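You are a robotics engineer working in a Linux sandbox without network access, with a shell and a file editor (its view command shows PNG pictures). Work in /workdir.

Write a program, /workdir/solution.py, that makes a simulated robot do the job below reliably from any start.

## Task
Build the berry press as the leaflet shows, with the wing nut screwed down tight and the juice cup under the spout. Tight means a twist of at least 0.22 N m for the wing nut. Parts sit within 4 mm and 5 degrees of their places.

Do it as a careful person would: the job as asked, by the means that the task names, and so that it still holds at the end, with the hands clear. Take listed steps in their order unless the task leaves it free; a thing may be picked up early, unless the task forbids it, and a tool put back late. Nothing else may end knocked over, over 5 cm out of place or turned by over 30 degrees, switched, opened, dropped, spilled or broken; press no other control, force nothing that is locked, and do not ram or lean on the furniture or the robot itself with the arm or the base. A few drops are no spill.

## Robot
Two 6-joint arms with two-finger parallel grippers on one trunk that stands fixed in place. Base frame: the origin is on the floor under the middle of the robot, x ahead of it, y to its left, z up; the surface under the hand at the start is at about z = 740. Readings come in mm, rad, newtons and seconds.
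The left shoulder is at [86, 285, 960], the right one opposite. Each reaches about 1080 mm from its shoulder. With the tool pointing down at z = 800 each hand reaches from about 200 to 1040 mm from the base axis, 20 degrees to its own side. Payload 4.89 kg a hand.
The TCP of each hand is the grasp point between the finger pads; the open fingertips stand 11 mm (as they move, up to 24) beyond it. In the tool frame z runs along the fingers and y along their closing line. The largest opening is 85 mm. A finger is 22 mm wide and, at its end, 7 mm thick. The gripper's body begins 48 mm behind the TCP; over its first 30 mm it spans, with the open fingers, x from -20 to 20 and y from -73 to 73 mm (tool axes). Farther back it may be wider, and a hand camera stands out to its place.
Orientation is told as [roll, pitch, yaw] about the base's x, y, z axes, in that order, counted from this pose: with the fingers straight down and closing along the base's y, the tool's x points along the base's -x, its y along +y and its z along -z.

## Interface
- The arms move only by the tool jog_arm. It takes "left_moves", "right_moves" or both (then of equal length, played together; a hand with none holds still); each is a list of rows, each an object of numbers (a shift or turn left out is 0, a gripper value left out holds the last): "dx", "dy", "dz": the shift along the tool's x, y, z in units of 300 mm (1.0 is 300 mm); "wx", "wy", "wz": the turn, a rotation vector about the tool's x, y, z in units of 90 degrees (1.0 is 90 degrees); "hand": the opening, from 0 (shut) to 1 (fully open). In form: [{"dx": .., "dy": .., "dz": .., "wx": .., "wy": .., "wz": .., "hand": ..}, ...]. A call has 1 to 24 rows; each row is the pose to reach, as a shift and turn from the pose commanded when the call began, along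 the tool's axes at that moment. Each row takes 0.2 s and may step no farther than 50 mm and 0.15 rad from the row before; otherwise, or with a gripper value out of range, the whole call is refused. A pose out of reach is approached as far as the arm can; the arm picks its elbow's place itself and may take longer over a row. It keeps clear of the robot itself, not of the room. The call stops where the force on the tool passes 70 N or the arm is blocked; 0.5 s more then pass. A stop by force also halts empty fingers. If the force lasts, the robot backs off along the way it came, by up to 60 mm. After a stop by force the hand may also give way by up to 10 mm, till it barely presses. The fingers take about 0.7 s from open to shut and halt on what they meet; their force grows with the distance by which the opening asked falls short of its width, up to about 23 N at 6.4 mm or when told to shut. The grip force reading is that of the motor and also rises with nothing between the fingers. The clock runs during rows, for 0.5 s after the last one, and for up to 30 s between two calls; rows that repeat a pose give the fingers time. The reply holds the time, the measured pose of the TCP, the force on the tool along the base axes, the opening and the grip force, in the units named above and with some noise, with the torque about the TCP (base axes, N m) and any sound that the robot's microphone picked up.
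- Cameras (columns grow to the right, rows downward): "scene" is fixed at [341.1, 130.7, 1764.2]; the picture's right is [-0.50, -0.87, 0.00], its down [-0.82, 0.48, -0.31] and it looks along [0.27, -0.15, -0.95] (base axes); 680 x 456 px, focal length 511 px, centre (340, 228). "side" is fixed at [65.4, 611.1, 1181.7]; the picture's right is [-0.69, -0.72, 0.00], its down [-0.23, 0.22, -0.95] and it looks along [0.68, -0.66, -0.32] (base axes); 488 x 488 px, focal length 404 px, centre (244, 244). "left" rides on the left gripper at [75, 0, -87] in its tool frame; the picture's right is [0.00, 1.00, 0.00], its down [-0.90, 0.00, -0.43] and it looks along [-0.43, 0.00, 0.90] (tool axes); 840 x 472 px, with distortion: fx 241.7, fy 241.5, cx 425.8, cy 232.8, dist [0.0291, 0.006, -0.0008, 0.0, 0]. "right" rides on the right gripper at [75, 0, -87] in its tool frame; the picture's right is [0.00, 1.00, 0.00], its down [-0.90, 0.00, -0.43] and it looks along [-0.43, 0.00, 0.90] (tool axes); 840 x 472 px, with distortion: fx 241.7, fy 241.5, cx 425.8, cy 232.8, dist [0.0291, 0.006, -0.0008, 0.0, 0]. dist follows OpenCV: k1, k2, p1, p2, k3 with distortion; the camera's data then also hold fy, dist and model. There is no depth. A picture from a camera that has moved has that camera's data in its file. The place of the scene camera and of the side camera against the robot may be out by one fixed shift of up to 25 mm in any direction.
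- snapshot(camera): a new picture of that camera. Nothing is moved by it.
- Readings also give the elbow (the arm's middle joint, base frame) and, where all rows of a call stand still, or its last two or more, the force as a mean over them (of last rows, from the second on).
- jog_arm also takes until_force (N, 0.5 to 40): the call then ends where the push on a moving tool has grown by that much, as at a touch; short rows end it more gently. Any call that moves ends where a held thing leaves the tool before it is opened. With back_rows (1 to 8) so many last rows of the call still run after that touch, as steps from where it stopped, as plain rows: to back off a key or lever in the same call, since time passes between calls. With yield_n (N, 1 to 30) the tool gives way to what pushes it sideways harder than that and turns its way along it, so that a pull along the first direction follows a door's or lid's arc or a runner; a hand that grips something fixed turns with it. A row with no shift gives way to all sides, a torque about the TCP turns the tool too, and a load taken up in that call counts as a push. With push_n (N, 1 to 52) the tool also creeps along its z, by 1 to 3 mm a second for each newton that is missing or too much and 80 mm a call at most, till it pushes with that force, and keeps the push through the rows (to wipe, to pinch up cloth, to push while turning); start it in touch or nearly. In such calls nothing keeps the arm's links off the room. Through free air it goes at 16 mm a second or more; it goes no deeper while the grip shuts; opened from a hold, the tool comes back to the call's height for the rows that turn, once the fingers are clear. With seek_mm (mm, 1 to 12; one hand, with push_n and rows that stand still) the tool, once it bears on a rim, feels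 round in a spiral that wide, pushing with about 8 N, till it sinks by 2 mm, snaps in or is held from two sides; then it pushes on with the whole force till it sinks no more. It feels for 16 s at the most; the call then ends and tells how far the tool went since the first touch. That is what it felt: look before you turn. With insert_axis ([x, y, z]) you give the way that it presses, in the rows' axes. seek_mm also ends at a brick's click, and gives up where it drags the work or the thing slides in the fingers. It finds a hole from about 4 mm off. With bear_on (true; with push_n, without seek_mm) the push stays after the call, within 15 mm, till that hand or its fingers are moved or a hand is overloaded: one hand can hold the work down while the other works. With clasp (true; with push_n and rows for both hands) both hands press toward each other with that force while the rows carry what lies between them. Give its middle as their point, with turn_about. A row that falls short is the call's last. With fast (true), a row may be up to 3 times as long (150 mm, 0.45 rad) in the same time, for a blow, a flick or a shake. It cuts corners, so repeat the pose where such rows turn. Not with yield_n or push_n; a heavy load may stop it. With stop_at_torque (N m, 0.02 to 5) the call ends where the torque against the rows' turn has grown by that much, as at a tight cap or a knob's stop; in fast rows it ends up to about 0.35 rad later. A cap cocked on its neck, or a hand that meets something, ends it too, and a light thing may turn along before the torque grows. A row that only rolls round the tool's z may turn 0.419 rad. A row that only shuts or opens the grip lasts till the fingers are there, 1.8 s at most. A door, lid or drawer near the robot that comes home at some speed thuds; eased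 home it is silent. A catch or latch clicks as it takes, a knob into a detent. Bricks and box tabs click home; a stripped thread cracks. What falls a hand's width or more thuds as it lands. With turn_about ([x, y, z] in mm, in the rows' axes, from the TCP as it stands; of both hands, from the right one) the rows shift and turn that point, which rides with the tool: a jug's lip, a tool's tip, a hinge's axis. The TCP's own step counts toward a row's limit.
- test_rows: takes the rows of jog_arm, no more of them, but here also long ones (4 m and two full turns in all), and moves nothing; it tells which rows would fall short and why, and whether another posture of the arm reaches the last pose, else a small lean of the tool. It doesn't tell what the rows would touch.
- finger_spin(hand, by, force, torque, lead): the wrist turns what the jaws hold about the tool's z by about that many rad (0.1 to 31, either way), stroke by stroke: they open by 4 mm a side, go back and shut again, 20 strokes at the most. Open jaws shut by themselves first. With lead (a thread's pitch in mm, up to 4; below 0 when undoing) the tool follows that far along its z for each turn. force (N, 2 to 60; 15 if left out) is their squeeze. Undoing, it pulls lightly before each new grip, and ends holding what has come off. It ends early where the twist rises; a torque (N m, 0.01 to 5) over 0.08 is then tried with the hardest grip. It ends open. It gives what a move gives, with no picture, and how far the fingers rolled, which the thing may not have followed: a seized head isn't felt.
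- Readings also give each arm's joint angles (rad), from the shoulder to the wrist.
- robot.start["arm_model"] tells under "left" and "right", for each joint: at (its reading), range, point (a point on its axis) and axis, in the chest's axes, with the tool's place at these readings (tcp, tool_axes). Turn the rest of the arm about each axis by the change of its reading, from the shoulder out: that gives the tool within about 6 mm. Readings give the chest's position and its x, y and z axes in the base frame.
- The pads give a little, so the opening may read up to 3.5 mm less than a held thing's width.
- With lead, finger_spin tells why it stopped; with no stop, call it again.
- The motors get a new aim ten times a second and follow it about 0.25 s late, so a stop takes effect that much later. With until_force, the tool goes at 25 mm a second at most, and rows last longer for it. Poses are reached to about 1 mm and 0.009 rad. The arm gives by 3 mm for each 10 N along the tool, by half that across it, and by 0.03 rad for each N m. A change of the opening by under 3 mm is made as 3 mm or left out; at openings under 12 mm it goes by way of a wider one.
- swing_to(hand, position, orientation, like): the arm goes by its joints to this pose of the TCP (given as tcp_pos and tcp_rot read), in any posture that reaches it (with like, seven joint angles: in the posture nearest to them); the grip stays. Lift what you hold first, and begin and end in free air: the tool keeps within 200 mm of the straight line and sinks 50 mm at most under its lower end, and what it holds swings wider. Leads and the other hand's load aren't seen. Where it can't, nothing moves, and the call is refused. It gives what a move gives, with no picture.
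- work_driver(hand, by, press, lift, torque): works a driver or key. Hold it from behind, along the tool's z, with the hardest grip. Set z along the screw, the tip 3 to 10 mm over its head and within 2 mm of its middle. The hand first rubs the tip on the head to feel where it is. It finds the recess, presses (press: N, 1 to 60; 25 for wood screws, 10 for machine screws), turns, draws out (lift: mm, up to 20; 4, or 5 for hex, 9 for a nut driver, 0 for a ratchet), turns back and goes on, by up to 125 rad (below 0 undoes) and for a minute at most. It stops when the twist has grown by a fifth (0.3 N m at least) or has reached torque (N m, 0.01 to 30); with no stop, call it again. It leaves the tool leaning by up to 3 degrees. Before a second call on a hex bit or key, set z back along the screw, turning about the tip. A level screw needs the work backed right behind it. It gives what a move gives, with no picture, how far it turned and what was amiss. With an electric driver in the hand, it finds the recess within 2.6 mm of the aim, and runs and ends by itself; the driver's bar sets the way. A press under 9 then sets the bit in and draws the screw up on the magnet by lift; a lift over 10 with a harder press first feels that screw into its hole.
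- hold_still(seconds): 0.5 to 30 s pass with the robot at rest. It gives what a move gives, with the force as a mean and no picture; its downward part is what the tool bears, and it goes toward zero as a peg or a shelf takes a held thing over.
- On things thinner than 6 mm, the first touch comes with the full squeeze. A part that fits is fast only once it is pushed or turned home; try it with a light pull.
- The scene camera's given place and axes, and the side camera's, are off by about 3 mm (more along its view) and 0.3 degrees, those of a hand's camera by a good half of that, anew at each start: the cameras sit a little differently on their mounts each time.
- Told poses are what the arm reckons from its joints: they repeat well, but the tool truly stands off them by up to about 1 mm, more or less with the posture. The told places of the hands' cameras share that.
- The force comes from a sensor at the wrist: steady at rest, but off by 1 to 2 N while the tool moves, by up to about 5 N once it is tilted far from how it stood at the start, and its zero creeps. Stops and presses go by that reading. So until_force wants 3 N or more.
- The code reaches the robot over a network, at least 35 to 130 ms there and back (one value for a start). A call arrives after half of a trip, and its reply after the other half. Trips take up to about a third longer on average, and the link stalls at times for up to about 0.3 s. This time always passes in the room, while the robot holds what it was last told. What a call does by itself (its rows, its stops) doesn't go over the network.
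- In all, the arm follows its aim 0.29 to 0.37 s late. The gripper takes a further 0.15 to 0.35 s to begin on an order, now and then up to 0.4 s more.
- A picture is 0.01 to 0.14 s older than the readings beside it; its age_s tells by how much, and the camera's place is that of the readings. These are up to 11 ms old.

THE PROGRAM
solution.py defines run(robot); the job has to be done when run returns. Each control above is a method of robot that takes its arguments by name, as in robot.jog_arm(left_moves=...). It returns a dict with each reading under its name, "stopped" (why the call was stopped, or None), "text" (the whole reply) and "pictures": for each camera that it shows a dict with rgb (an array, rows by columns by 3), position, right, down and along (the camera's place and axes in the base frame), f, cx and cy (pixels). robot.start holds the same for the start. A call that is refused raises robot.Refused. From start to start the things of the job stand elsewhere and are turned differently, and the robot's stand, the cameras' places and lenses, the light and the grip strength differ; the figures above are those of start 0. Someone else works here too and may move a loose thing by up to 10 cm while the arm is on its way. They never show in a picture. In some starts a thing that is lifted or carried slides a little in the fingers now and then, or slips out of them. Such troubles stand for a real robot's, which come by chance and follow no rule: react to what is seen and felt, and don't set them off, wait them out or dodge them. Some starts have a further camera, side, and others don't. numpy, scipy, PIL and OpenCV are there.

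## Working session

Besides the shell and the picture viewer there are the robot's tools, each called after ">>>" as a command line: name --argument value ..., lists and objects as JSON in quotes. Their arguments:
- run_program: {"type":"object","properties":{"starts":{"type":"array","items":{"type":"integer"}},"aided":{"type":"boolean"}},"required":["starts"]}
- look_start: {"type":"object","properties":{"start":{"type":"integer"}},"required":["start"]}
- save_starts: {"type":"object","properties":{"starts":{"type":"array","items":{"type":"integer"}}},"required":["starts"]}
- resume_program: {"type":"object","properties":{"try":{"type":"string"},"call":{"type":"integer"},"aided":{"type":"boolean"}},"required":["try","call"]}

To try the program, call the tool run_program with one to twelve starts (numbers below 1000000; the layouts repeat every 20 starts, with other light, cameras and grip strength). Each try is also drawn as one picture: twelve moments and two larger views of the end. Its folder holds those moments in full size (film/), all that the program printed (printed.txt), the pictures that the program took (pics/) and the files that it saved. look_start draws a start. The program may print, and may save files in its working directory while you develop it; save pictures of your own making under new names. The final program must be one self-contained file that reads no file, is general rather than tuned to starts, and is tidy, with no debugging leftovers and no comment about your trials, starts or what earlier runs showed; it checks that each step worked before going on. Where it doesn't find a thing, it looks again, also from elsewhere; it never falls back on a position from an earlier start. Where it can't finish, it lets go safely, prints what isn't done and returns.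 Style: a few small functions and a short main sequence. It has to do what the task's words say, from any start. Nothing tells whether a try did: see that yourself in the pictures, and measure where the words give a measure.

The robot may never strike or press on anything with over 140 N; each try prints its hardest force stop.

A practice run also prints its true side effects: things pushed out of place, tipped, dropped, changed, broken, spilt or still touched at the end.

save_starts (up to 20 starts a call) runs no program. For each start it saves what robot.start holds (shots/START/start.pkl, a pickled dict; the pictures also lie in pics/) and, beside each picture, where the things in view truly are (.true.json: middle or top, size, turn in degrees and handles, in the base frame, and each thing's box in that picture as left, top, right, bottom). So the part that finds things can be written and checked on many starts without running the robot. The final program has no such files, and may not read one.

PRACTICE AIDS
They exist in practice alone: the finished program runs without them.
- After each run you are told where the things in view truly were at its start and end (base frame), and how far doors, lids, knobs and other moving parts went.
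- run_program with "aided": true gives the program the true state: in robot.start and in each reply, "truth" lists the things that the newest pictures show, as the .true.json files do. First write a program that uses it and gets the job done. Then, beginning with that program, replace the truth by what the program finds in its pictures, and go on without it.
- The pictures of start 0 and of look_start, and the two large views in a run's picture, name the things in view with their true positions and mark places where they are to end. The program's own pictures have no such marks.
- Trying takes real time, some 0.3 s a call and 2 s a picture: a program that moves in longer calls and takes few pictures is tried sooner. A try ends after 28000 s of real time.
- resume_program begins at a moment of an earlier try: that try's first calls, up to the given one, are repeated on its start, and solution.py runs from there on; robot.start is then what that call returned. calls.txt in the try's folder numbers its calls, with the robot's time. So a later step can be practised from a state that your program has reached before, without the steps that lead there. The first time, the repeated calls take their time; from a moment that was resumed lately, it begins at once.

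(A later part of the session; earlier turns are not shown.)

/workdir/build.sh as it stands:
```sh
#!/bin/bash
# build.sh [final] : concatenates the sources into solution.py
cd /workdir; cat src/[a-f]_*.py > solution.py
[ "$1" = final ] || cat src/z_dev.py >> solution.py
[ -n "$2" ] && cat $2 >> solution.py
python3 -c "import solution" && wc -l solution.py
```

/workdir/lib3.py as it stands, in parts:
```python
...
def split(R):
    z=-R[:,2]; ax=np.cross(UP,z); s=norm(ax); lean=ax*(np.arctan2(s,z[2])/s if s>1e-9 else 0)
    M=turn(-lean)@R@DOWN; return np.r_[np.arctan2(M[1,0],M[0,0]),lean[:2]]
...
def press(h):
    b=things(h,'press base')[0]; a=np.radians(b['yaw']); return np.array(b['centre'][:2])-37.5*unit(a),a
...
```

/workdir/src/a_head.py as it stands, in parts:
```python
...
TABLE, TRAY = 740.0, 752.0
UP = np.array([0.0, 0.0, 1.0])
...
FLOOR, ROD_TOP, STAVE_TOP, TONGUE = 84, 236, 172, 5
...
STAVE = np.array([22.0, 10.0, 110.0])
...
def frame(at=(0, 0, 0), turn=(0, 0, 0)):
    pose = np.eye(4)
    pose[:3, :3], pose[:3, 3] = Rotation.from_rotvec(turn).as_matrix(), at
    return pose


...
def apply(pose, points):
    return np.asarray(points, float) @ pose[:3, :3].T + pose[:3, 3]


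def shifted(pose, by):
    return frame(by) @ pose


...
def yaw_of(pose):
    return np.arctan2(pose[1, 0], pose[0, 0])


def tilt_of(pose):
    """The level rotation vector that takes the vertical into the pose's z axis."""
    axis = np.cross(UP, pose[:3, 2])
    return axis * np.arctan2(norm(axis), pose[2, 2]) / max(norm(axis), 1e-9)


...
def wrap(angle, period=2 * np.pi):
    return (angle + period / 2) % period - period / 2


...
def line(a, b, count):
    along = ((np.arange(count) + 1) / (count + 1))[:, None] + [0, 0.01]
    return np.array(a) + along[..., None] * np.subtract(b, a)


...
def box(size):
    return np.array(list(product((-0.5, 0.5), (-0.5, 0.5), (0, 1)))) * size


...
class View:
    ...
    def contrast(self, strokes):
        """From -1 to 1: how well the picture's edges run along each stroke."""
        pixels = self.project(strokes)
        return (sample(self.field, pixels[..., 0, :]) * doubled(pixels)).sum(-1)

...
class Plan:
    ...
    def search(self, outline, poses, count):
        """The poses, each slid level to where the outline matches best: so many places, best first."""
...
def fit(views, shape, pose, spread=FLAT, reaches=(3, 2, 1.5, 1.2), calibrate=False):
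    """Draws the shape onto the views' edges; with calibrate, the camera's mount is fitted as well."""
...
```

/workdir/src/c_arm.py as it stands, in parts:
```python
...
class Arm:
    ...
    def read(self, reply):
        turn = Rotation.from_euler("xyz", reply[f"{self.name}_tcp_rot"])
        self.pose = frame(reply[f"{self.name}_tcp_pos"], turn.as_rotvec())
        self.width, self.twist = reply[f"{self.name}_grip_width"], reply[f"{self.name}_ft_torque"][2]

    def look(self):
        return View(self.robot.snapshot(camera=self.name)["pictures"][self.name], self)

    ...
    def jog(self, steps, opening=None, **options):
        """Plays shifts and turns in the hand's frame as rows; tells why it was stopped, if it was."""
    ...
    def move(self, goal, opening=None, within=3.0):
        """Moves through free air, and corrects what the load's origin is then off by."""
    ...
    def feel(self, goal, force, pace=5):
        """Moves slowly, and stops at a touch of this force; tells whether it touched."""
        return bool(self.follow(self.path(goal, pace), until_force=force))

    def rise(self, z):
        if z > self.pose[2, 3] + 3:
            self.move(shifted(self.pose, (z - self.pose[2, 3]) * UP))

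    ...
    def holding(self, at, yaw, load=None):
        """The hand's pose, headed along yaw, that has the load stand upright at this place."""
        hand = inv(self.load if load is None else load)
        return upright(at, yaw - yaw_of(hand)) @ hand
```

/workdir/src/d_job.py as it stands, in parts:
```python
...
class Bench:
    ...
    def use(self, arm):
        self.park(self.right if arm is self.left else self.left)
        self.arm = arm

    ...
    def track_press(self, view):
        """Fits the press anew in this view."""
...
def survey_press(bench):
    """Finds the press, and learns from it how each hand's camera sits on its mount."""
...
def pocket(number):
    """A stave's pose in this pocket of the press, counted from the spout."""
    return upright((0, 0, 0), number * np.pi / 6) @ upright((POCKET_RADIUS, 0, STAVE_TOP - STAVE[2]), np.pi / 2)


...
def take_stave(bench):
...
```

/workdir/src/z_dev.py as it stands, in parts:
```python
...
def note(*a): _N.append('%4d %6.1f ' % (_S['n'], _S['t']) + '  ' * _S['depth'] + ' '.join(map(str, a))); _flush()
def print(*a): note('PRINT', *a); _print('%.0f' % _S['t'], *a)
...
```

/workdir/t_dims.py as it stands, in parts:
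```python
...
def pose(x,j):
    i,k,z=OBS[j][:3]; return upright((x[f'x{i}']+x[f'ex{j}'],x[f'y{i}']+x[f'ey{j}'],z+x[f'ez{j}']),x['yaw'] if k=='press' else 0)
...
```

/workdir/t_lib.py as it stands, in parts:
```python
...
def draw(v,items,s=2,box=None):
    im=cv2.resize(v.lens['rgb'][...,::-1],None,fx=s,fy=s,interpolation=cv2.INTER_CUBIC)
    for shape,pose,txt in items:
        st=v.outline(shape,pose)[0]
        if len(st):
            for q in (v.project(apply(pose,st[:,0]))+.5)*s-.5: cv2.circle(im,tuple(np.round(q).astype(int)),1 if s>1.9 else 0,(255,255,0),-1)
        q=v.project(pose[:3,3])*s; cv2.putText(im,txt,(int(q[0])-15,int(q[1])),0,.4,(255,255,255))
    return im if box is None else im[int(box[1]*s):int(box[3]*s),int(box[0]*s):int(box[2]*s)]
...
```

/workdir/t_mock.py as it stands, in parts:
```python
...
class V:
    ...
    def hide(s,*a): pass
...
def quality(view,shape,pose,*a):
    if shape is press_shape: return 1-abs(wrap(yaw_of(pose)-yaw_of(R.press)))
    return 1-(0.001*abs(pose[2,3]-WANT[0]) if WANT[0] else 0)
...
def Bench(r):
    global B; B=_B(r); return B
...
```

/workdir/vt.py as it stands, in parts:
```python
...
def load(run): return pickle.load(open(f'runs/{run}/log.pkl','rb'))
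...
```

```bash
cd /workdir && cat > t1.py <<'E'
import pickle,re,numpy as np
for s in (0,7,5):
    T=pickle.load(open(f'runs/018_start{s}/trace.pkl','rb'))
    L=[l for l in open(f'runs/018_start{s}/notes.txt') if re.search(r' (f10|f25|plain|yield|yieldf|push) ',l)]
    for i,l in enumerate(L):
        m=re.search(r'(\w+) (\(.*?\)) (\w+) tcp \[(.*?)\] F \[(.*?)\] \[(.*?)\] ([\d.]+) (\w+) (.*)',l)
        if m[8]=='OUT' and m[3]=='False' and m[1] in('f25','plain','push'):
            n=int(l.split()[0]); r,r0=T[n-1],T[n-2]
            b=[t for t in r['truth'] if t['name']=='press base'][0]
            a=np.radians(b['yaw']+(2 if i<28 else -3)*30+90); R=np.array([[np.cos(a),np.sin(a)],[-np.sin(a),np.cos(a)]])
            F=np.subtract(r['left_wrist_force'],r0['left_wrist_force']); M=np.subtract(r['left_ft_torque'],r0['left_ft_torque'])
            f=np.array([-M[1],M[0]])/0.118
            print(s,m[2].ljust(13),m[7],'F',(R@F[:2]).round(1),'Fz %.0f'%F[2],'fromM',(R@f).round(1),'Mz %.2f'%M[2])
E
python3 t1.py
```

```text
0 (0, -1.5)     821.0 F [-0.9  0.6] Fz 11 fromM [-0.   0.6] Mz 0.02
0 (2.2, 2.2)    824.0 F [-0.9 -0. ] Fz 15 fromM [-0.4  0.4] Mz 0.03
0 (-2.2, -2.2)  822.0 F [1.2 0.7] Fz 11 fromM [1.3 0.9] Mz -0.01
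0 (0, -1.5)     821.0 F [-0.6  0.4] Fz 11 fromM [-0.3  0.8] Mz -0.01
0 (2.2, 2.2)    824.0 F [-0.3  0.5] Fz 15 fromM [-0.4  0.7] Mz 0.00
0 (-2.2, -2.2)  821.0 F [0.4 1. ] Fz 10 fromM [0.2 1.1] Mz 0.01
0 (0, 1.5)      821.0 F [-0.4 -1. ] Fz 12 fromM [-0.  -0.5] Mz 0.03
0 (0, -1.5)     821.0 F [-1.   0.2] Fz 11 fromM [0.5 0.1] Mz 0.01
0 (2.2, 2.2)    824.0 F [-0.8 -0.8] Fz 15 fromM [-0.4 -0.8] Mz -0.01
0 (0, 1.5)      821.0 F [-1.3 -0.7] Fz 10 fromM [-0.4 -1.7] Mz -0.01
0 (0, -1.5)     821.0 F [-0.3  0.4] Fz 10 fromM [0.7 0.4] Mz 0.02
0 (2.2, 2.2)    824.0 F [-0.2 -0.8] Fz 14 fromM [-0.5 -0.4] Mz 0.00
0 (-2.2, -2.2)  821.0 F [0.4 1. ] Fz 10 fromM [0.4 0.1] Mz -0.01
0 (0, 1.5)      821.0 F [-1.3 -1.1] Fz 8 fromM [-1.3 -0.7] Mz -0.01
0 (0, -1.5)     822.0 F [-0.3  0.2] Fz 10 fromM [0.4 0.8] Mz 0.02
0 (2.2, 2.2)    824.0 F [-1.5 -1.2] Fz 14 fromM [-0.2 -0.9] Mz 0.01
7 (2.2, 2.2)    822.0 F [-1.5 -0.1] Fz 14 fromM [-0.6 -0.1] Mz 0.04
7 (-2.2, -2.2)  822.0 F [0.9 0.8] Fz 14 fromM [-0.8  0.7] Mz 0.00
7 (1.5, 0)      821.0 F [-1.9  0.3] Fz 13 fromM [-2.6  0.4] Mz 0.01
7 (0, -1.5)     821.0 F [-0.9  1.2] Fz 11 fromM [-0.9  1.3] Mz -0.02
7 (2.2, 2.2)    824.0 F [0.1 0.3] Fz 16 fromM [-1.2  2.1] Mz 0.01
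7 (0, 0)        821.0 F [ 0.4 -1.1] Fz 12 fromM [-1.8 -1.5] Mz 0.01
7 (-1.5, 0)     821.0 F [-0.2 -1.4] Fz 10 fromM [ 0.9 -1.8] Mz -0.03
7 (2.2, 2.2)    824.0 F [-1.1 -0.7] Fz 13 fromM [-0.6 -1.1] Mz 0.01
7 (-2.2, -2.2)  821.0 F [0.8 0.5] Fz 10 fromM [ 2.1 -0.2] Mz 0.03
7 (1.5, 0)      821.0 F [-1.6 -0.2] Fz 10 fromM [-0.7 -0.6] Mz 0.01
7 (-1.5, 0)     821.0 F [-0.1 -0.8] Fz 9 fromM [ 0.1 -0.8] Mz -0.01
7 (0, 1.5)      821.0 F [-0.5 -1.8] Fz 10 fromM [-0.5 -1.8] Mz -0.02
7 (2.2, 2.2)    823.0 F [-1.4 -1. ] Fz 12 fromM [-0.  -2.3] Mz 0.02
7 (-2.2, -2.2)  821.0 F [ 1.4 -0.5] Fz 10 fromM [1.3 0.2] Mz 0.06
7 (1.5, 0)      821.0 F [-2.4 -1.2] Fz 10 fromM [-1.7 -0.7] Mz 0.01
7 (2.2, 2.2)    823.0 F [-1.2 -1.2] Fz 14 fromM [ 0.2 -1.2] Mz 0.00
7 (-2.2, -2.2)  821.0 F [-0.   0.1] Fz 9 fromM [1.1 0.2] Mz 0.03
5 (1.5, 0)      821.0 F [-0.9  1.6] Fz 10 fromM [-0.4  1.7] Mz -0.01
5 (2.2, 2.2)    821.0 F [-1.8 -0.8] Fz 11 fromM [-2.1  0.1] Mz 0.01
5 (-2.2, -2.2)  823.0 F [0.2 1.7] Fz 14 fromM [0.7 0.5] Mz -0.03
5 (-1.5, 0)     821.0 F [2.6 1.5] Fz 10 fromM [1.  2.3] Mz 0.00
5 (0, -1.5)     821.0 F [0.1 1.7] Fz 11 fromM [-0.4  1.9] Mz -0.02
5 (2.2, 2.2)    821.0 F [-0.4 -0.2] Fz 10 fromM [-0.7  0. ] Mz 0.03
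5 (-2.2, -2.2)  822.0 F [ 1.9 -0.5] Fz 12 fromM [1.1 1. ] Mz 0.00
5 (0, 0)        822.0 F [ 0.1 -0.7] Fz 11 fromM [0.9 0.9] Mz 0.01
5 (-1.5, 0)     822.0 F [ 3.3 -0.4] Fz 13 fromM [ 0.8 -2.2] Mz 0.01
5 (0, 1.5)      822.0 F [ 0.1 -2.7] Fz 13 fromM [-1.9 -1.8] Mz 0.02
5 (2.2, 2.2)    824.0 F [-0.6 -1.5] Fz 17 fromM [-0.7 -1.1] Mz 0.02
5 (-1.5, 0)     824.0 F [ 0.3 -1.4] Fz 15 fromM [-1.3 -1.4] Mz 0.03
5 (0, 1.5)      822.0 F [-0.3 -2.5] Fz 13 fromM [-1.4 -1.2] Mz 0.03
5 (0, -1.5)     821.0 F [1.3 0.5] Fz 11 fromM [-0.2 -0.8] Mz 0.01
5 (2.2, 2.2)    821.0 F [-1.  -2.7] Fz 11 fromM [-1.8 -3.3] Mz 0.06
5 (-2.2, -2.2)  824.0 F [ 0.1 -0.9] Fz 16 fromM [-0.7 -0.8] Mz 0.01
5 (0, 0)        822.0 F [ 1.3 -0.7] Fz 11 fromM [ 1.7 -1.7] Mz 0.02
5 (-1.5, 0)     824.0 F [-0.3 -2.1] Fz 16 fromM [-1.4 -0.8] Mz 0.02
5 (0, 1.5)      822.0 F [ 0.5 -0.7] Fz 12 fromM [-0.5 -2.7] Mz 0.02
5 (0, -1.5)     821.0 F [ 2.6 -0.6] Fz 10 fromM [ 2.2 -1.1] Mz 0.00
5 (2.2, 2.2)    824.0 F [-0.  -1.7] Fz 15 fromM [-0. -1.] Mz 0.03
5 (-2.2, -2.2)  822.0 F [ 3.3 -0.2] Fz 12 fromM [ 0.8 -0.7] Mz -0.01
```

```bash
cd /workdir && cat > x_feed.py <<'E'

def _run(robot):
    bench = Bench(robot)
    survey_press(bench)
    bench.use(bench.left)
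    arm = bench.left
    rng = np.random.default_rng(int(bench.press[0, 3]))
    for number in (int(rng.integers(12)),):
        take_stave(bench)
        z = TABLE + STAVE_TOP + 12
        goal = bench.press @ pocket(number)
        yaw = wrap(yaw_of(goal), np.pi)
        arm.rise(z + STAVE[2] + 8 + 60)
        arm.move(arm.holding((*goal[:2, 3], z + 60), yaw))
        for k in range(5):
          for method in ((2.0, 3), (3.0, 3), (2.5, 1.5), (3.0, 5)):
            a = rng.uniform(0, 6.28); off = tuple((rng.uniform(1.5, 3.5) * np.array([np.cos(a), np.sin(a)])).round(1).tolist())
            goal = bench.press @ pocket(number)
            if method == (2.0, 3):
                arm.move(arm.holding((*goal[:2, 3], 831), yaw))
                view = arm.look()
                view.hide(apply(arm.pose @ arm.load, box(STAVE + 2)))
                bench.track_press(view)
                goal = bench.press @ pocket(number)
            at = apply(goal, (*off, 0))[:2]
            y = yaw + wrap(yaw_of(goal) - yaw, np.pi)
            arm.move(arm.holding((*at, 829), y))
            end = arm.holding((*at, 816), y)
            s = arm.feel(end, 5)
            def state():
                r = _T[-1]
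                st = min((t for t in r['truth'] if t['name'] == 'stave'), key=lambda t: norm(np.array(t['centre']) - arm.pose[:3, 3] + [0, 0, 63]))
                b = [t for t in r['truth'] if t['name'] == 'press base']
                return r['left_tcp_pos'][2], r['left_wrist_force'][2], st['foot_top_z'][0], st['tilt'], b and (b[0]['centre'][:2], b[0]['yaw'])
            first = state()
            if s:
                radius, push = method
                turn = np.arange(1, 21) * np.pi / 6
                arm.jog([np.r_[min(t / 2, 1) * radius * np.cos(t), min(t / 2, 1) * radius * np.sin(t), -push, 0, 0, 0] for t in turn] + [np.r_[0, 0, -push, 0, 0, 0]] * 2)
                note('W', method, off, first, '->', state())
            else:
                note('W', method, off, first, 'direct')
            arm.move(shifted(arm.pose, (949 - arm.pose[2, 3]) * UP))
E
./build.sh dev x_feed.py
```

```text
1149 solution.py
```

>>> run_program --starts '[0,7,5,12]' --aided true

```text
start 0: the program ran to its end; ended at 268 s after 138 calls; force stops 0; side effects: bp stave4 is still touched; picture: runs/019_start0/film.png
truly, at the start (base frame, mm): press base middle [729.0, 88.0, 858.0], turned -89.0 degrees; stave middle [637.0, 408.0, 807.0], turned -90.0 degrees; stave middle [637.0, 362.0, 807.0], turned -90.0 degrees; stave middle [637.0, 317.0, 807.0], turned -90.0 degrees; stave middle [637.0, 272.0, 807.0], turned -90.0 degrees; stave middle [712.0, 408.0, 807.0], turned -90.0 degrees; stave middle [712.0, 362.0, 807.0], turned -90.0 degrees; stave middle [712.0, 317.0, 807.0], turned -90.0 degrees; stave middle [712.0, 272.0, 807.0], turned -90.0 degrees; stave middle [787.0, 408.0, 807.0], turned -90.0 degrees; stave middle [787.0,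 362.0, 807.0], turned -90.0 degrees; stave middle [787.0, 317.0, 807.0], turned -90.0 degrees; stave middle [787.0, 272.0, 807.0], turned -90.0 degrees; hoop middle [784.0, -180.0, 761.0], turned -90.0 degrees; pressing board middle [647.0, -162.0, 769.0], turned -90.0 degrees; spacer block middle [599.0, -284.0, 766.0], turned -165.0 degrees
truly, at the end (base frame, mm): press base middle [729.0, 88.0, 858.0], turned -89.0 degrees; stave middle [637.0, 408.0, 807.0], turned -90.0 degrees; stave middle [637.0, 363.0, 807.0], turned -90.0 degrees; stave middle [637.0, 318.0, 807.0], turned -90.0 degrees; stave middle [681.0, 158.0, 893.0], turned -29.0 degrees; stave middle [712.0, 408.0, 807.0], turned -90.0 degrees; stave middle [712.0, 363.0, 807.0], turned -90.0 degrees; stave middle [712.0, 318.0, 807.0], turned -90.0 degrees; stave middle [712.0, 273.0, 807.0], turned -90.0 degrees; stave middle [787.0, 408.0, 807.0], turned -90.0 degrees; stave middle [787.0, 363.0, 807.0], turned -90.0 degrees; stave middle [787.0, 318.0, 807.0], turned -90.0 degrees; stave middle [787.0, 273.0, 807.0], turned -90.0 degrees; hoop middle [784.0, -180.0, 761.0], turned -90.0 degrees; pressing board middle [647.0, -162.0, 769.0], turned -90.0 degrees; spacer block middle [599.0, -284.0, 766.0], turned -165.0 degrees
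sim 267.6 real 552

start 7: the program ran to its end; ended at 255 s after 134 calls; force stops 0; side effects: bp stave4 is still touched; picture: runs/019_start7/film.png
truly, at the start (base frame, mm): press base middle [771.0, 73.0, 858.0], turned -94.0 degrees; stave middle [698.0, 406.0, 807.0], turned -90.0 degrees; stave middle [698.0, 361.0, 807.0], turned -90.0 degrees; stave middle [698.0, 316.0, 807.0], turned -90.0 degrees; stave middle [697.0, 271.0, 807.0], turned -90.0 degrees; stave middle [773.0, 406.0, 807.0], turned -90.0 degrees; stave middle [773.0, 361.0, 807.0], turned -90.0 degrees; stave middle [773.0, 316.0, 807.0], turned -90.0 degrees; stave middle [772.0, 271.0, 807.0], turned -90.0 degrees; stave middle [848.0, 406.0, 807.0], turned -90.0 degrees; stave middle [848.0, 361.0, 807.0], turned -90.0 degrees; stave middle [848.0, 316.0, 807.0], turned -90.0 degrees; stave middle [847.0, 271.0, 807.0], turned -90.0 degrees; hoop middle [963.0, -234.0, 757.0], turned -177.0 degrees; pressing board middle [697.0, -162.0, 769.0], turned -90.0 degrees; spacer block middle [715.0, -285.0, 766.0], turned 37.0 degrees
truly, at the end (base frame, mm): press base middle [771.0, 73.0, 858.0], turned -94.0 degrees; stave middle [698.0, 406.0, 807.0], turned -90.0 degrees; stave middle [698.0, 361.0, 807.0], turned -90.0 degrees; stave middle [698.0, 316.0, 807.0], turned -90.0 degrees; stave middle [795.0, 60.0, 884.0], turned -63.0 degrees; stave middle [773.0, 406.0, 807.0], turned -90.0 degrees; stave middle [773.0, 361.0, 807.0], turned -90.0 degrees; stave middle [773.0, 316.0, 807.0], turned -90.0 degrees; stave middle [772.0, 271.0, 807.0], turned -90.0 degrees; stave middle [848.0, 406.0, 807.0], turned -90.0 degrees; stave middle [848.0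, 361.0, 807.0], turned -90.0 degrees; stave middle [848.0, 316.0, 807.0], turned -90.0 degrees; stave middle [847.0, 271.0, 807.0], turned -90.0 degrees; hoop middle [963.0, -234.0, 757.0], turned -177.0 degrees; pressing board middle [697.0, -162.0, 769.0], turned -90.0 degrees; spacer block middle [715.0, -285.0, 766.0], turned 37.0 degrees
sim 254.5 real 528

start 5: the program ran to its end; ended at 256 s after 134 calls; force stops 0; side effects: bp stave4 is still touched; picture: runs/019_start5/film.png
truly, at the start (base frame, mm): press base middle [597.0, 54.0, 858.0], turned -89.0 degrees; stave middle [549.0, 407.0, 807.0], turned -88.0 degrees; stave middle [551.0, 362.0, 807.0], turned -88.0 degrees; stave middle [552.0, 317.0, 807.0], turned -88.0 degrees; stave middle [554.0, 273.0, 807.0], turned -88.0 degrees; stave middle [624.0, 410.0, 807.0], turned -88.0 degrees; stave middle [625.0, 365.0, 807.0], turned -88.0 degrees; stave middle [627.0, 320.0, 807.0], turned -88.0 degrees; stave middle [629.0, 275.0, 807.0], turned -88.0 degrees; stave middle [699.0, 413.0, 807.0], turned -88.0 degrees; stave middle [700.0, 368.0, 807.0], turned -88.0 degrees; stave middle [702.0, 323.0, 807.0], turned -88.0 degrees; stave middle [703.0, 278.0, 807.0], turned -88.0 degrees; hoop middle [684.0, -180.0, 761.0], turned -90.0 degrees; pressing board middle [547.0, -162.0, 769.0], turned -90.0 degrees; spacer block middle [597.0, -375.0, 754.0], turned -109.0 degrees
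truly, at the end (base frame, mm): press base middle [597.0, 54.0, 858.0], turned -89.0 degrees; stave middle [549.0, 407.0, 807.0], turned -88.0 degrees; stave middle [551.0, 362.0, 807.0], turned -88.0 degrees; stave middle [552.0, 317.0, 807.0], turned -88.0 degrees; stave middle [548.0, 62.0, 887.0], turned -148.0 degrees; stave middle [624.0, 410.0, 807.0], turned -88.0 degrees; stave middle [625.0, 365.0, 807.0], turned -88.0 degrees; stave middle [627.0, 320.0, 807.0], turned -88.0 degrees; stave middle [629.0, 275.0, 807.0], turned -88.0 degrees; stave middle [699.0, 413.0, 807.0], turned -88.0 degrees; stave middle [700.0, 368.0, 807.0], turned -88.0 degrees; stave middle [702.0, 323.0, 807.0], turned -88.0 degrees; stave middle [703.0, 278.0, 807.0], turned -88.0 degrees; hoop middle [684.0, -180.0, 761.0], turned -90.0 degrees; pressing board middle [547.0, -162.0, 769.0], turned -90.0 degrees; spacer block middle [597.0, -375.0, 754.0], turned -109.0 degrees
sim 255.6 real 528

start 12: the program ran to its end; ended at 271 s after 132 calls; force stops 0; side effects: bp stave4 is still touched; picture: runs/019_start12/film.png
truly, at the start (base frame, mm): press base middle [860.0, 70.0, 858.0], turned -77.0 degrees; stave middle [782.0, 409.0, 807.0], turned -89.0 degrees; stave middle [783.0, 364.0, 807.0], turned -89.0 degrees; stave middle [784.0, 319.0, 807.0], turned -89.0 degrees; stave middle [786.0, 274.0, 807.0], turned -89.0 degrees; stave middle [857.0, 411.0, 807.0], turned -89.0 degrees; stave middle [858.0, 366.0, 807.0], turned -89.0 degrees; stave middle [859.0, 321.0, 807.0], turned -89.0 degrees; stave middle [861.0, 276.0, 807.0], turned -89.0 degrees; stave middle [932.0, 413.0, 807.0], turned -89.0 degrees; stave middle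 [933.0, 368.0, 807.0], turned -89.0 degrees; stave middle [934.0, 323.0, 807.0], turned -89.0 degrees; stave middle [935.0, 278.0, 807.0], turned -89.0 degrees; hoop middle [934.0, -180.0, 761.0], turned -90.0 degrees; pressing board middle [797.0, -162.0, 769.0], turned -90.0 degrees; spacer block middle [977.0, -302.0, 766.0], turned -90.0 degrees
truly, at the end (base frame, mm): press base middle [860.0, 72.0, 858.0], turned -76.0 degrees; stave middle [782.0, 409.0, 807.0], turned -89.0 degrees; stave middle [783.0, 364.0, 807.0], turned -89.0 degrees; stave middle [784.0, 319.0, 807.0], turned -89.0 degrees; stave middle [902.0, 121.0, 886.0], turned -167.0 degrees; stave middle [857.0, 411.0, 807.0], turned -89.0 degrees; stave middle [858.0, 366.0, 807.0], turned -89.0 degrees; stave middle [859.0, 321.0, 807.0], turned -89.0 degrees; stave middle [861.0, 276.0, 807.0], turned -89.0 degrees; stave middle [932.0, 413.0, 807.0], turned -89.0 degrees; stave middle [933.0, 368.0, 807.0], turned -89.0 degrees; stave middle [934.0, 323.0, 807.0], turned -89.0 degrees; stave middle [935.0, 278.0, 807.0], turned -89.0 degrees; hoop middle [934.0, -180.0, 761.0], turned -90.0 degrees; pressing board middle [797.0, -162.0, 769.0], turned -90.0 degrees; spacer block middle [977.0, -302.0, 766.0], turned -90.0 degrees
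sim 270.6 real 561
```

```bash
cd /workdir && cat runs/019_start*/notes.txt | grep " W " | grep -v direct | cut -c14- | sort -s -k2,3 | cut -c1-150; grep -c direct runs/019_start*/notes.txt
```

```text
 (2.5, 1.5) (-0.4, 2.2) (940.0, 0.4, 822.0, 3, ([860.0, 70.0], -77.0)) -> (939.5, 2.2, 821.0, 3, ([860.0, 70.0], -77.0))
 (2.5, 1.5) (-0.6, 2.8) (945.6, 0.6, 824.0, 1, ([771.0, 73.0], -94.0)) -> (945.4, 2.8, 824.0, 1, ([771.0, 73.0], -94.0))
 (2.5, 1.5) (-1.2, -1.4) (940.1, 0.0, 823.0, 2, ([597.0, 54.0], -89.0)) -> (940.1, 2.8, 823.0, 2, ([597.0, 54.0], -89.0))
 (2.5, 1.5) (-1.4, 1.0) (941.2, 0.7, 823.0, 3, ([860.0, 72.0], -76.0)) -> (940.1, 2.7, 822.0, 2, ([860.0, 72.0], -76.0))
 (2.5, 1.5) (-2.2, 0.0) (941.6, -0.4, 821.0, 1, ([771.0, 73.0], -94.0)) -> (940.5, 0.2, 819.0, 1, ([771.0, 73.0], -94.0))
 (2.5, 1.5) (-2.5, -1.4) (939.4, 1.3, 823.0, 3, ([729.0, 88.0], -89.0)) -> (939.0, 3.1, 823.0, 3, ([729.0, 88.0], -89.0))
 (2.5, 1.5) (-2.5, 1.5) (935.8, 1.0, 823.0, 7, ([729.0, 88.0], -89.0)) -> (935.2, 4.0, 822.0, 6, ([729.0, 88.0], -89.0))
 (2.5, 1.5) (-2.5, -0.6) (940.9, 1.3, 823.0, 2, ([860.0, 70.0], -77.0)) -> (939.3, 1.0, 821.0, 2, ([860.0, 70.0], -77.0))
 (2.5, 1.5) (-2.9, -0.7) (939.8, 0.0, 821.0, 1, ([597.0, 54.0], -89.0)) -> (938.9, -0.8, 821.0, 2, ([597.0, 54.0], -89.0))
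 (2.5, 1.5) (0.8, 3.4) (942.3, -0.6, 824.0, 1, ([597.0, 54.0], -89.0)) -> (942.1, 1.7, 824.0, 0, ([597.0, 54.0], -89.0))
 (2.5, 1.5) (0.9, 1.9) (944.3, 0.1, 824.0, 1, ([771.0, 73.0], -94.0)) -> (942.9, -0.2, 822.0, 1, ([771.0, 73.0], -94.0))
 (2.5, 1.5) (1.0, 2.8) (941.7, 1.7, 824.0, 1, ([860.0, 71.0], -77.0)) -> (940.9, 1.9, 823.0, 2, ([860.0, 71.0], -77.0))
 (2.5, 1.5) (1.2, -3.3) (942.7, 0.1, 821.0, 1, ([771.0, 73.0], -94.0)) -> (941.0, -0.1, 820.0, 2, ([771.0, 73.0], -94.0))
 (2.5, 1.5) (1.4, 1.6) (941.3, 0.8, 824.0, 1, ([597.0, 54.0], -89.0)) -> (939.6, -0.3, 822.0, 1, ([597.0, 54.0], -89.0))
 (2.5, 1.5) (1.6, -0.3) (938.8, -0.4, 821.0, 2, ([729.0, 88.0], -89.0)) -> (937.0, -0.2, 819.0, 2, ([729.0, 88.0], -89.0))
 (2.5, 1.5) (2.5, 1.5) (944.0, 0.7, 824.0, 0, ([771.0, 73.0], -94.0)) -> (942.1, -0.1, 822.0, 1, ([771.0, 73.0], -94.0))
 (2.5, 1.5) (2.7, 2.2) (936.8, 0.8, 822.0, 6, ([729.0, 88.0], -89.0)) -> (936.6, 3.6, 822.0, 5, ([729.0, 88.0], -89.0))
 (2.5, 1.5) (2.9, 0.0) (939.7, 0.9, 822.0, 2, ([860.0, 71.0], -77.0)) -> (937.6, -0.6, 820.0, 3, ([860.0, 71.0], -77.0))
 (2.5, 1.5) (3.3, -1.0) (938.1, 0.3, 821.0, 3, ([729.0, 88.0], -89.0)) -> (936.6, -0.4, 820.0, 3, ([729.0, 88.0], -89.0))
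 (2.0, 3) (-0.1, -2.0) (938.5, -0.4, 820.0, 2, ([860.0, 70.0], -77.0)) -> (936.4, -0.1, 818.0, 2, ([860.0, 70.0], -77.0))
 (3.0, 3) (-0.1, -2.3) (940.4, 0.3, 822.0, 0, ([597.0, 54.0], -89.0)) -> (937.7, -0.4, 819.0, 1, ([597.0, 54.0], -89.0))
 (2.0, 3) (-0.2, 1.5) (943.6, 0.1, 823.0, 1, ([771.0, 73.0], -94.0)) -> (940.3, 0.1, 820.0, 1, ([771.0, 73.0], -94.0))
 (2.0, 3) (-0.3, 3.1) (943.5, 0.0, 822.0, 2, ([771.0, 73.0], -94.0)) -> (940.9, -0.2, 819.0, 2, ([771.0, 73.0], -94.0))
 (2.0, 3) (-0.4, 1.8) (936.3, 1.1, 822.0, 6, ([729.0, 88.0], -89.0)) -> (936.0, 6.5, 822.0, 6, ([729.0, 88.0], -89.0))
 (3.0, 3) (-0.4, -2.5) (937.4, 1.3, 824.0, 6, ([729.0, 88.0], -89.0)) -> (936.7, 6.8, 824.0, 6, ([729.0, 88.0], -89.0))
 (2.0, 3) (-0.4, -2.0) (942.9, 0.4, 821.0, 1, ([771.0, 73.0], -94.0)) -> (940.4, -0.3, 818.0, 0, ([771.0, 73.0], -94.0))
 (2.0, 3) (-0.5, -1.9) (938.9, 1.2, 821.0, 2, ([860.0, 70.0], -77.0)) -> (936.0, -0.5, 818.0, 2, ([860.0, 70.0], -77.0))
 (2.0, 3) (-0.6, 2.7) (944.5, 0.8, 824.0, 2, ([771.0, 73.0], -94.0)) -> (944.4, 5.8, 824.0, 1, ([771.0, 73.0], -94.0))
 (3.0, 3) (-0.8, 2.1) (941.9, 0.9, 824.0, 2, ([860.0, 72.0], -76.0)) -> (940.5, 2.5, 822.0, 3, ([860.0, 72.0], -76.0))
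 (3.0, 3) (-1.3, -2.0) (937.5, 1.2, 823.0, 5, ([729.0, 88.0], -89.0)) -> (937.1, 4.5, 822.0, 5, ([729.0, 88.0], -89.0))
 (3.0, 3) (-1.3, -1.6) (940.5, 0.0, 823.0, 1, ([597.0, 54.0], -89.0)) -> (939.7, 6.7, 823.0, 2, ([597.0, 54.0], -89.0))
 (3.0, 3) (-1.3, 2.5) (946.0, 0.7, 824.0, 1, ([771.0, 73.0], -94.0)) -> (945.3, 5.9, 824.0, 1, ([771.0, 73.0], -94.0))
 (2.0, 3) (-1.5, -2.3) (940.7, 1.1, 823.0, 2, ([729.0, 88.0], -89.0)) -> (940.5, 6.6, 823.0, 2, ([729.0, 88.0], -89.0))
 (2.0, 3) (-1.5, 0.8) (935.7, -0.7, 818.0, 2, ([860.0, 70.0], -77.0)) -> (933.9, 3.5, 816.0, 2, ([860.0, 71.0], -77.0))
 (3.0, 3) (-1.9, 0.0) (941.5, 0.7, 823.0, 1, ([729.0, 88.0], -89.0)) -> (940.6, 4.8, 823.0, 2, ([729.0, 88.0], -89.0))
 (3.0, 3) (-1.9, 2.7) (942.5, 0.8, 824.0, 0, ([597.0, 54.0], -89.0)) -> (942.1, 7.2, 824.0, 0, ([597.0, 54.0], -89.0))
 (3.0, 3) (-1.9, 0.2) (944.5, 0.8, 824.0, 1, ([771.0, 73.0], -94.0)) -> (941.8, 2.2, 821.0, 1, ([771.0, 73.0], -94.0))
 (3.0, 3) (-2.0, -0.3) (940.6, 1.1, 823.0, 3, ([729.0, 88.0], -89.0)) -> (939.7, 4.5, 823.0, 3, ([729.0, 88.0], -89.0))
 (2.0, 3) (-2.0, 1.0) (940.1, -0.4, 822.0, 2, ([597.0, 54.0], -89.0)) -> (937.8, -0.4, 819.0, 2, ([597.0, 54.0], -89.0))
 (2.0, 3) (-2.5, 2.1) (938.1, 1.6, 823.0, 5, ([729.0, 88.0], -89.0)) -> (937.8, 6.4, 823.0, 5, ([729.0, 88.0], -89.0))
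 (3.0, 3) (-3.0, -1.2) (939.8, 1.3, 823.0, 2, ([729.0, 88.0], -89.0)) -> (939.5, 4.6, 823.0, 3, ([729.0, 88.0], -89.0))
 (2.0, 3) (-3.2, 1.4) (940.8, -0.2, 824.0, 0, ([597.0, 54.0], -89.0)) -> (940.6, 6.2, 824.0, 0, ([597.0, 54.0], -89.0))
 (3.0, 3) (-3.3, 0.8) (942.9, 0.3, 822.0, 1, ([771.0, 73.0], -94.0)) -> (939.8, -0.3, 819.0, 2, ([771.0, 73.0], -94.0))
 (3.0, 3) (0.6, 2.4) (941.4, 0.8, 824.0, 2, ([597.0, 54.0], -89.0)) -> (941.2, 4.6, 824.0, 1, ([597.0, 54.0], -89.0))
 (3.0, 3) (0.8, 2.6) (942.0, 1.3, 824.0, 1, ([860.0, 71.0], -77.0)) -> (941.5, 5.7, 824.0, 1, ([860.0, 71.0], -77.0))
 (3.0, 3) (1.0, -1.9) (939.6, 0.5, 821.0, 1, ([597.0, 54.0], -89.0)) -> (937.2, -0.5, 819.0, 1, ([597.0, 54.0], -89.0))
 (3.0, 3) (1.3, -2.3) (938.7, -0.7, 821.0, 2, ([860.0, 71.0], -77.0)) -> (936.1, -0.8, 818.0, 2, ([860.0, 71.0], -77.0))
 (3.0, 3) (1.4, -3.1) (945.1, 0.6, 824.0, 1, ([771.0, 73.0], -94.0)) -> (942.3, 0.4, 821.0, 1, ([771.0, 73.0], -94.0))
 (3.0, 3) (1.5, -1.9) (941.5, 1.5, 824.0, 2, ([860.0, 70.0], -77.0)) -> (938.0, 0.6, 820.0, 3, ([860.0, 70.0], -77.0))
 (2.0, 3) (1.5, -0.8) (934.3, 0.5, 816.0, 3, ([860.0, 71.0], -77.0)) -> (932.1, 4.0, 814.0, 3, ([860.0, 72.0], -76.0))
 (2.0, 3) (2.0, 1.9) (944.8, 0.7, 824.0, 1, ([771.0, 73.0], -94.0)) -> (944.5, 5.4, 824.0, 1, ([771.0, 73.0], -94.0))
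 (2.0, 3) (2.4, 0.8) (941.0, 1.2, 823.0, 3, ([597.0, 54.0], -89.0)) -> (940.8, 6.7, 823.0, 3, ([597.0, 54.0], -89.0))
 (2.0, 3) (3.1, -0.8) (940.0, 0.6, 822.0, 0, ([729.0, 88.0], -89.0)) -> (936.7, -0.3, 819.0, 1, ([729.0, 88.0], -89.0))
 (2.0, 3) (3.4, -0.8) (939.6, -0.4, 821.0, 1, ([597.0, 54.0], -89.0)) -> (937.0, -0.7, 818.0, 1, ([597.0, 54.0], -89.0))
 (3.0, 5) (-0.0, -1.9) (936.9, 1.3, 822.0, 5, ([729.0, 88.0], -89.0)) -> (935.8, 8.8, 822.0, 6, ([729.0, 88.0], -89.0))
 (3.0, 5) (-0.9, 1.7) (941.9, 1.2, 824.0, 2, ([860.0, 72.0], -76.0)) -> (937.1, 0.7, 819.0, 2, ([860.0, 72.0], -76.0))
 (3.0, 5) (-1.4, -1.6) (936.5, 1.0, 824.0, 6, ([729.0, 88.0], -89.0)) -> (934.5, 6.3, 822.0, 7, ([729.0, 88.0], -89.0))
 (3.0, 5) (-1.4, -1.6) (942.0, 0.4, 821.0, 1, ([771.0, 73.0], -94.0)) -> (937.5, 0.0, 817.0, 1, ([771.0, 73.0], -94.0))
 (3.0, 5) (-1.5, -2.7) (940.7, -0.6, 822.0, 0, ([597.0, 54.0], -89.0)) -> (935.3, -0.2, 817.0, 2, ([597.0, 54.0], -89.0))
 (3.0, 5) (-1.5, 2.1) (943.6, 0.4, 823.0, 2, ([771.0, 73.0], -94.0)) -> (942.9, 7.3, 823.0, 3, ([771.0, 73.0], -94.0))
 (3.0, 5) (-1.8, -0.3) (941.2, -0.4, 821.0, 1, ([771.0, 73.0], -94.0)) -> (936.5, -0.1, 816.0, 1, ([771.0, 73.0], -94.0))
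 (3.0, 5) (-2.1, -0.7) (939.7, -0.2, 822.0, 2, ([860.0, 70.0], -77.0)) -> (935.1, 1.9, 817.0, 2, ([860.0, 70.0], -77.0))
 (3.0, 5) (-2.2, 0.8) (945.1, 1.2, 824.0, 2, ([771.0, 73.0], -94.0)) -> (944.6, 9.1, 824.0, 2, ([771.0, 73.0], -94.0))
 (3.0, 5) (0.5, 2.5) (939.5, 0.4, 821.0, 3, ([860.0, 71.0], -77.0)) -> (935.4, -0.2, 817.0, 3, ([860.0, 71.0], -77.0))
 (3.0, 5) (2.0, -1.6) (938.6, -0.3, 821.0, 2, ([729.0, 88.0], -89.0)) -> (934.1, -0.1, 817.0, 2, ([729.0, 88.0], -89.0))
 (3.0, 5) (2.1, -1.1) (938.3, 0.6, 821.0, 3, ([729.0, 88.0], -89.0)) -> (933.7, -0.3, 817.0, 2, ([729.0, 88.0], -89.0))
 (3.0, 5) (2.1, 1.2) (938.8, 1.1, 822.0, 4, ([729.0, 88.0], -89.0)) -> (937.4, 7.2, 822.0, 5, ([729.0, 88.0], -89.0))
 (3.0, 5) (2.1, -0.1) (941.6, 0.8, 823.0, 2, ([597.0, 54.0], -89.0)) -> (940.9, 8.8, 823.0, 2, ([597.0, 54.0], -89.0))
 (3.0, 5) (2.4, 0.1) (938.4, 0.0, 822.0, 1, ([597.0, 54.0], -89.0)) -> (934.0, -0.2, 817.0, 1, ([597.0, 54.0], -89.0))
 (3.0, 5) (2.6, 1.0) (939.0, 0.9, 821.0, 2, ([860.0, 71.0], -77.0)) -> (935.0, 0.9, 817.0, 3, ([860.0, 71.0], -77.0))
 (3.0, 5) (2.9, -0.5) (940.5, 0.0, 822.0, 0, ([597.0, 54.0], -89.0)) -> (936.0, -0.7, 818.0, 1, ([597.0, 54.0], -89.0))
runs/019_start0/notes.txt:1
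runs/019_start12/notes.txt:3
runs/019_start5/notes.txt:3
runs/019_start7/notes.txt:2
```

```bash
cd /workdir && cat > t1.py <<'E'
exec(open('t_lib.py').read())
def held_shape(eye):
    across=[line((x,-5,z),(x,5,z),3) for x,z in ((-11,0.2),(-10.8,109.8),(10.8,109.8))]
    return np.vstack(across+[line((-11,y,0),(-11,y,90),5) for y in (-4.9,4.9)])
def see_held(view,load):
    arm=view.arm; top=frame((0,0,STAVE[2]))
    trials=np.array(list(product(np.arange(-2,2.1,1),np.arange(-12,6.1,1),np.arange(-0.13,0.131,0.005))))
    start=arm.pose@load@top
    R=Rotation.from_rotvec(trials[:,2:]*[0,1,0]).as_matrix()
    strokes=np.vstack([held_shape(None)[:9]]+[line((-11,-5,z),(-11,5,z),1) for z in (5,9,13)])-[0,0,110]
    pts=np.einsum('nij,klj->nkli',R,strokes)+(trials[:,:1]*[1,0,0]+trials[:,1:2]*UP)[:,None,None]
    c=view.contrast(apply(start,pts))
    score=c[:,:9].mean(1)-0.3*c[:,9:].max(1).clip(0)-np.abs(trials)@[0.02,0.006,1.0]
    x,z,p=trials[score.argmax()]
    guess=start@frame((x,0,z),(0,p,0))@inv(top)
    pose=fit([view],held_shape,guess,(1,1,1.5,0.01,0.01,0),(1.5,1.2))
    return guess,pose,score.max()
ims=[]
for run in ['018_start0','018_start5','018_start7','019_start0','019_start5','019_start7','019_start12']:
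    T=pickle.load(open(f'runs/{run}/trace.pkl','rb')); load=None
    for d in pickle.load(open(f'runs/{run}/views.pkl','rb')):
        if not(8<d['width']<12): load=None; continue
        v=view(run,d['n']); load=d['load'] if load is None else load
        t0=time.time(); g,p,s=see_held(v,load); load=inv(v.tool)@p
        st=min((t for t in T[d['n']-1]['truth'] if t['name']=='stave'),key=lambda t:norm(np.array(t['centre'])-v.tool[:3,3]+[0,0,63]))
        print(run,d['n'],'%.2f q%.2f'%(s,quality(v,held_shape,p)),'load top',apply(load,(0,0,110)).round(1),'tilt %.1f'%np.degrees(norm(tilt_of(p))),st['tilt'],'err',(v.tool[:3,:3].T@(apply(p,(0,0,55))-st['centre'])).round(1),'%.1f'%(time.time()-t0))
        if run.startswith('019') and len(ims)<40: ims.append(draw(v,[(held_shape,p,'')],3,(400,170,455,315)))
cv2.imwrite('/tmp/a.png',np.vstack([np.hstack(ims[:10]),np.hstack(ims[10:20])]))
E
python3 t1.py | awk 'NR%3==0 || /019/'
```

```text
018_start0 77 0.88 q0.97 load top [  4.6   1.2 -11.7] tilt 1.6 1 err [ 2.6  0.6 -3.1] 0.0
018_start0 136 0.80 q0.95 load top [  5.1   1.4 -11.9] tilt 0.5 0 err [ 3.6  1.1 -4.2] 0.0
018_start0 197 0.52 q0.71 load top [ 1.3 -0.3 -8.9] tilt 0.3 1 err [ 0.9 -0.2 -0.4] 0.0
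018_start0 259 0.82 q0.90 load top [  4.8   0.4 -12. ] tilt 1.5 1 err [ 3.  -0.2 -3.3] 0.0
018_start0 311 0.81 q0.88 load top [  6.2   0.6 -13.4] tilt 1.4 0 err [ 4.8 -0.2 -5.8] 0.0
018_start5 73 0.82 q0.96 load top [-0.6 -0.5 -8.4] tilt 1.2 1 err [ 2.6 -1.3 -0.7] 0.0
018_start5 118 0.81 q0.96 load top [-1.  -1.  -7.8] tilt 1.5 1 err [ 1.8 -0.9 -0.2] 0.0
018_start5 178 0.80 q0.98 load top [-0.6 -1.1 -7.9] tilt 0.8 1 err [ 2.4 -1.1 -0.9] 0.0
018_start5 246 0.82 q0.89 load top [  1.6  -0.1 -11.9] tilt 0.6 1 err [ 3.4  1.1 -4.6] 0.0
018_start5 310 0.81 q0.89 load top [  1.1   1.1 -11.7] tilt 0.4 1 err [ 2.7  1.4 -4.7] 0.0
018_start7 47 0.79 q0.96 load top [-0.1 -0.2 -7.4] tilt 0.7 1 err [ 1.1  0.1 -0.2] 0.0
018_start7 109 0.83 q0.97 load top [  0.5  -0.  -10.3] tilt 0.5 1 err [ 1.3  0.3 -1.3] 0.0
018_start7 159 0.80 q0.97 load top [-0.5  0.1 -8.9] tilt 1.8 2 err [ 0.5 -0.2 -0.4] 0.0
018_start7 240 0.76 q0.96 load top [-0.1 -0.5 -9.6] tilt 0.2 0 err [ 2.1 -0.3 -1.7] 0.0
018_start7 289 0.80 q0.96 load top [-0.4 -0.6 -9.3] tilt 0.9 1 err [ 1.7 -0.2 -1. ] 0.0
018_start7 354 0.80 q0.97 load top [-0.7 -0.6 -7.9] tilt 0.6 1 err [ 0.8 -0.5 -0.3] 0.0
019_start0 45 0.51 q0.83 load top [ 0.9  0.1 -7.2] tilt 0.4 0 err [0.1 0.4 0.5] 0.0
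019_start0 63 0.54 q0.87 load top [ 2.3  0.2 -9.3] tilt 2.1 2 err [ 1.8  0.7 -2.1] 0.0
019_start0 82 0.66 q0.91 load top [  4.9  -0.1 -10.8] tilt 1.0 2 err [ 2.9  0.3 -4.6] 0.0
019_start0 101 0.71 q0.91 load top [  5.1   0.1 -10.3] tilt 3.5 5 err [ 4.3  0.5 -5.4] 0.0
019_start0 120 0.73 q0.91 load top [  6.    0.1 -10.3] tilt 4.0 6 err [ 4.5 -0.1 -7. ] 0.0
019_start5 46 0.74 q0.91 load top [  0.2   0.3 -10.6] tilt 0.5 0 err [ 2.3  1.1 -2. ] 0.0
019_start5 64 0.76 q0.90 load top [ -0.1   0.4 -10.8] tilt 0.7 0 err [ 1.9  0.5 -2.5] 0.0
019_start5 80 0.82 q0.86 load top [ -0.1   0.7 -10.8] tilt 1.3 2 err [ 1.8  0.8 -2.2] 0.0
019_start5 99 0.76 q0.89 load top [-0.5  0.6 -9.5] tilt 2.1 2 err [ 2.4  1.  -2.1] 0.0
019_start5 118 0.72 q0.87 load top [-1.1  0.5 -8. ] tilt 0.3 1 err [ 2.   0.9 -0.6] 0.0
019_start7 46 0.79 q0.92 load top [  0.8   0.2 -12.1] tilt 0.7 1 err [1.4 0.3 0.1] 0.0
019_start7 63 0.75 q0.89 load top [ 0.3 -0.  -8.2] tilt 0.9 1 err [ 0.3 -0.   3.1] 0.0
019_start7 82 0.62 q0.72 load top [  1.2   0.7 -11. ] tilt 0.3 2 err [ 1.5 -0.7  0.3] 0.0
019_start7 100 0.71 q0.90 load top [  3.1   1.  -13.3] tilt 0.3 1 err [ 2.4  0.9 -3.1] 0.0
019_start7 118 0.71 q0.93 load top [  3.7   0.5 -13.1] tilt 0.5 1 err [ 2.7  0.9 -2.7] 0.0
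019_start12 46 0.81 q0.85 load top [-0.2 -0.4 -9.5] tilt 1.3 1 err [ 0.4 -0.1 -1.4] 0.0
019_start12 63 0.80 q0.88 load top [ -0.   -0.7 -10. ] tilt 2.9 3 err [ 1.5 -0.5 -2.6] 0.0
019_start12 80 0.91 q0.81 load top [  0.3  -0.9 -10.2] tilt 1.9 2 err [ 0.8 -0.5 -2.8] 0.0
019_start12 99 0.81 q0.81 load top [ 0.3 -0.6 -9.8] tilt 2.0 3 err [ 0.8 -0.2 -2.6] 0.0
019_start12 116 0.84 q0.82 load top [  0.5  -1.3 -10.4] tilt 2.3 3 err [ 1.5 -1.2 -2.6] 0.0
```

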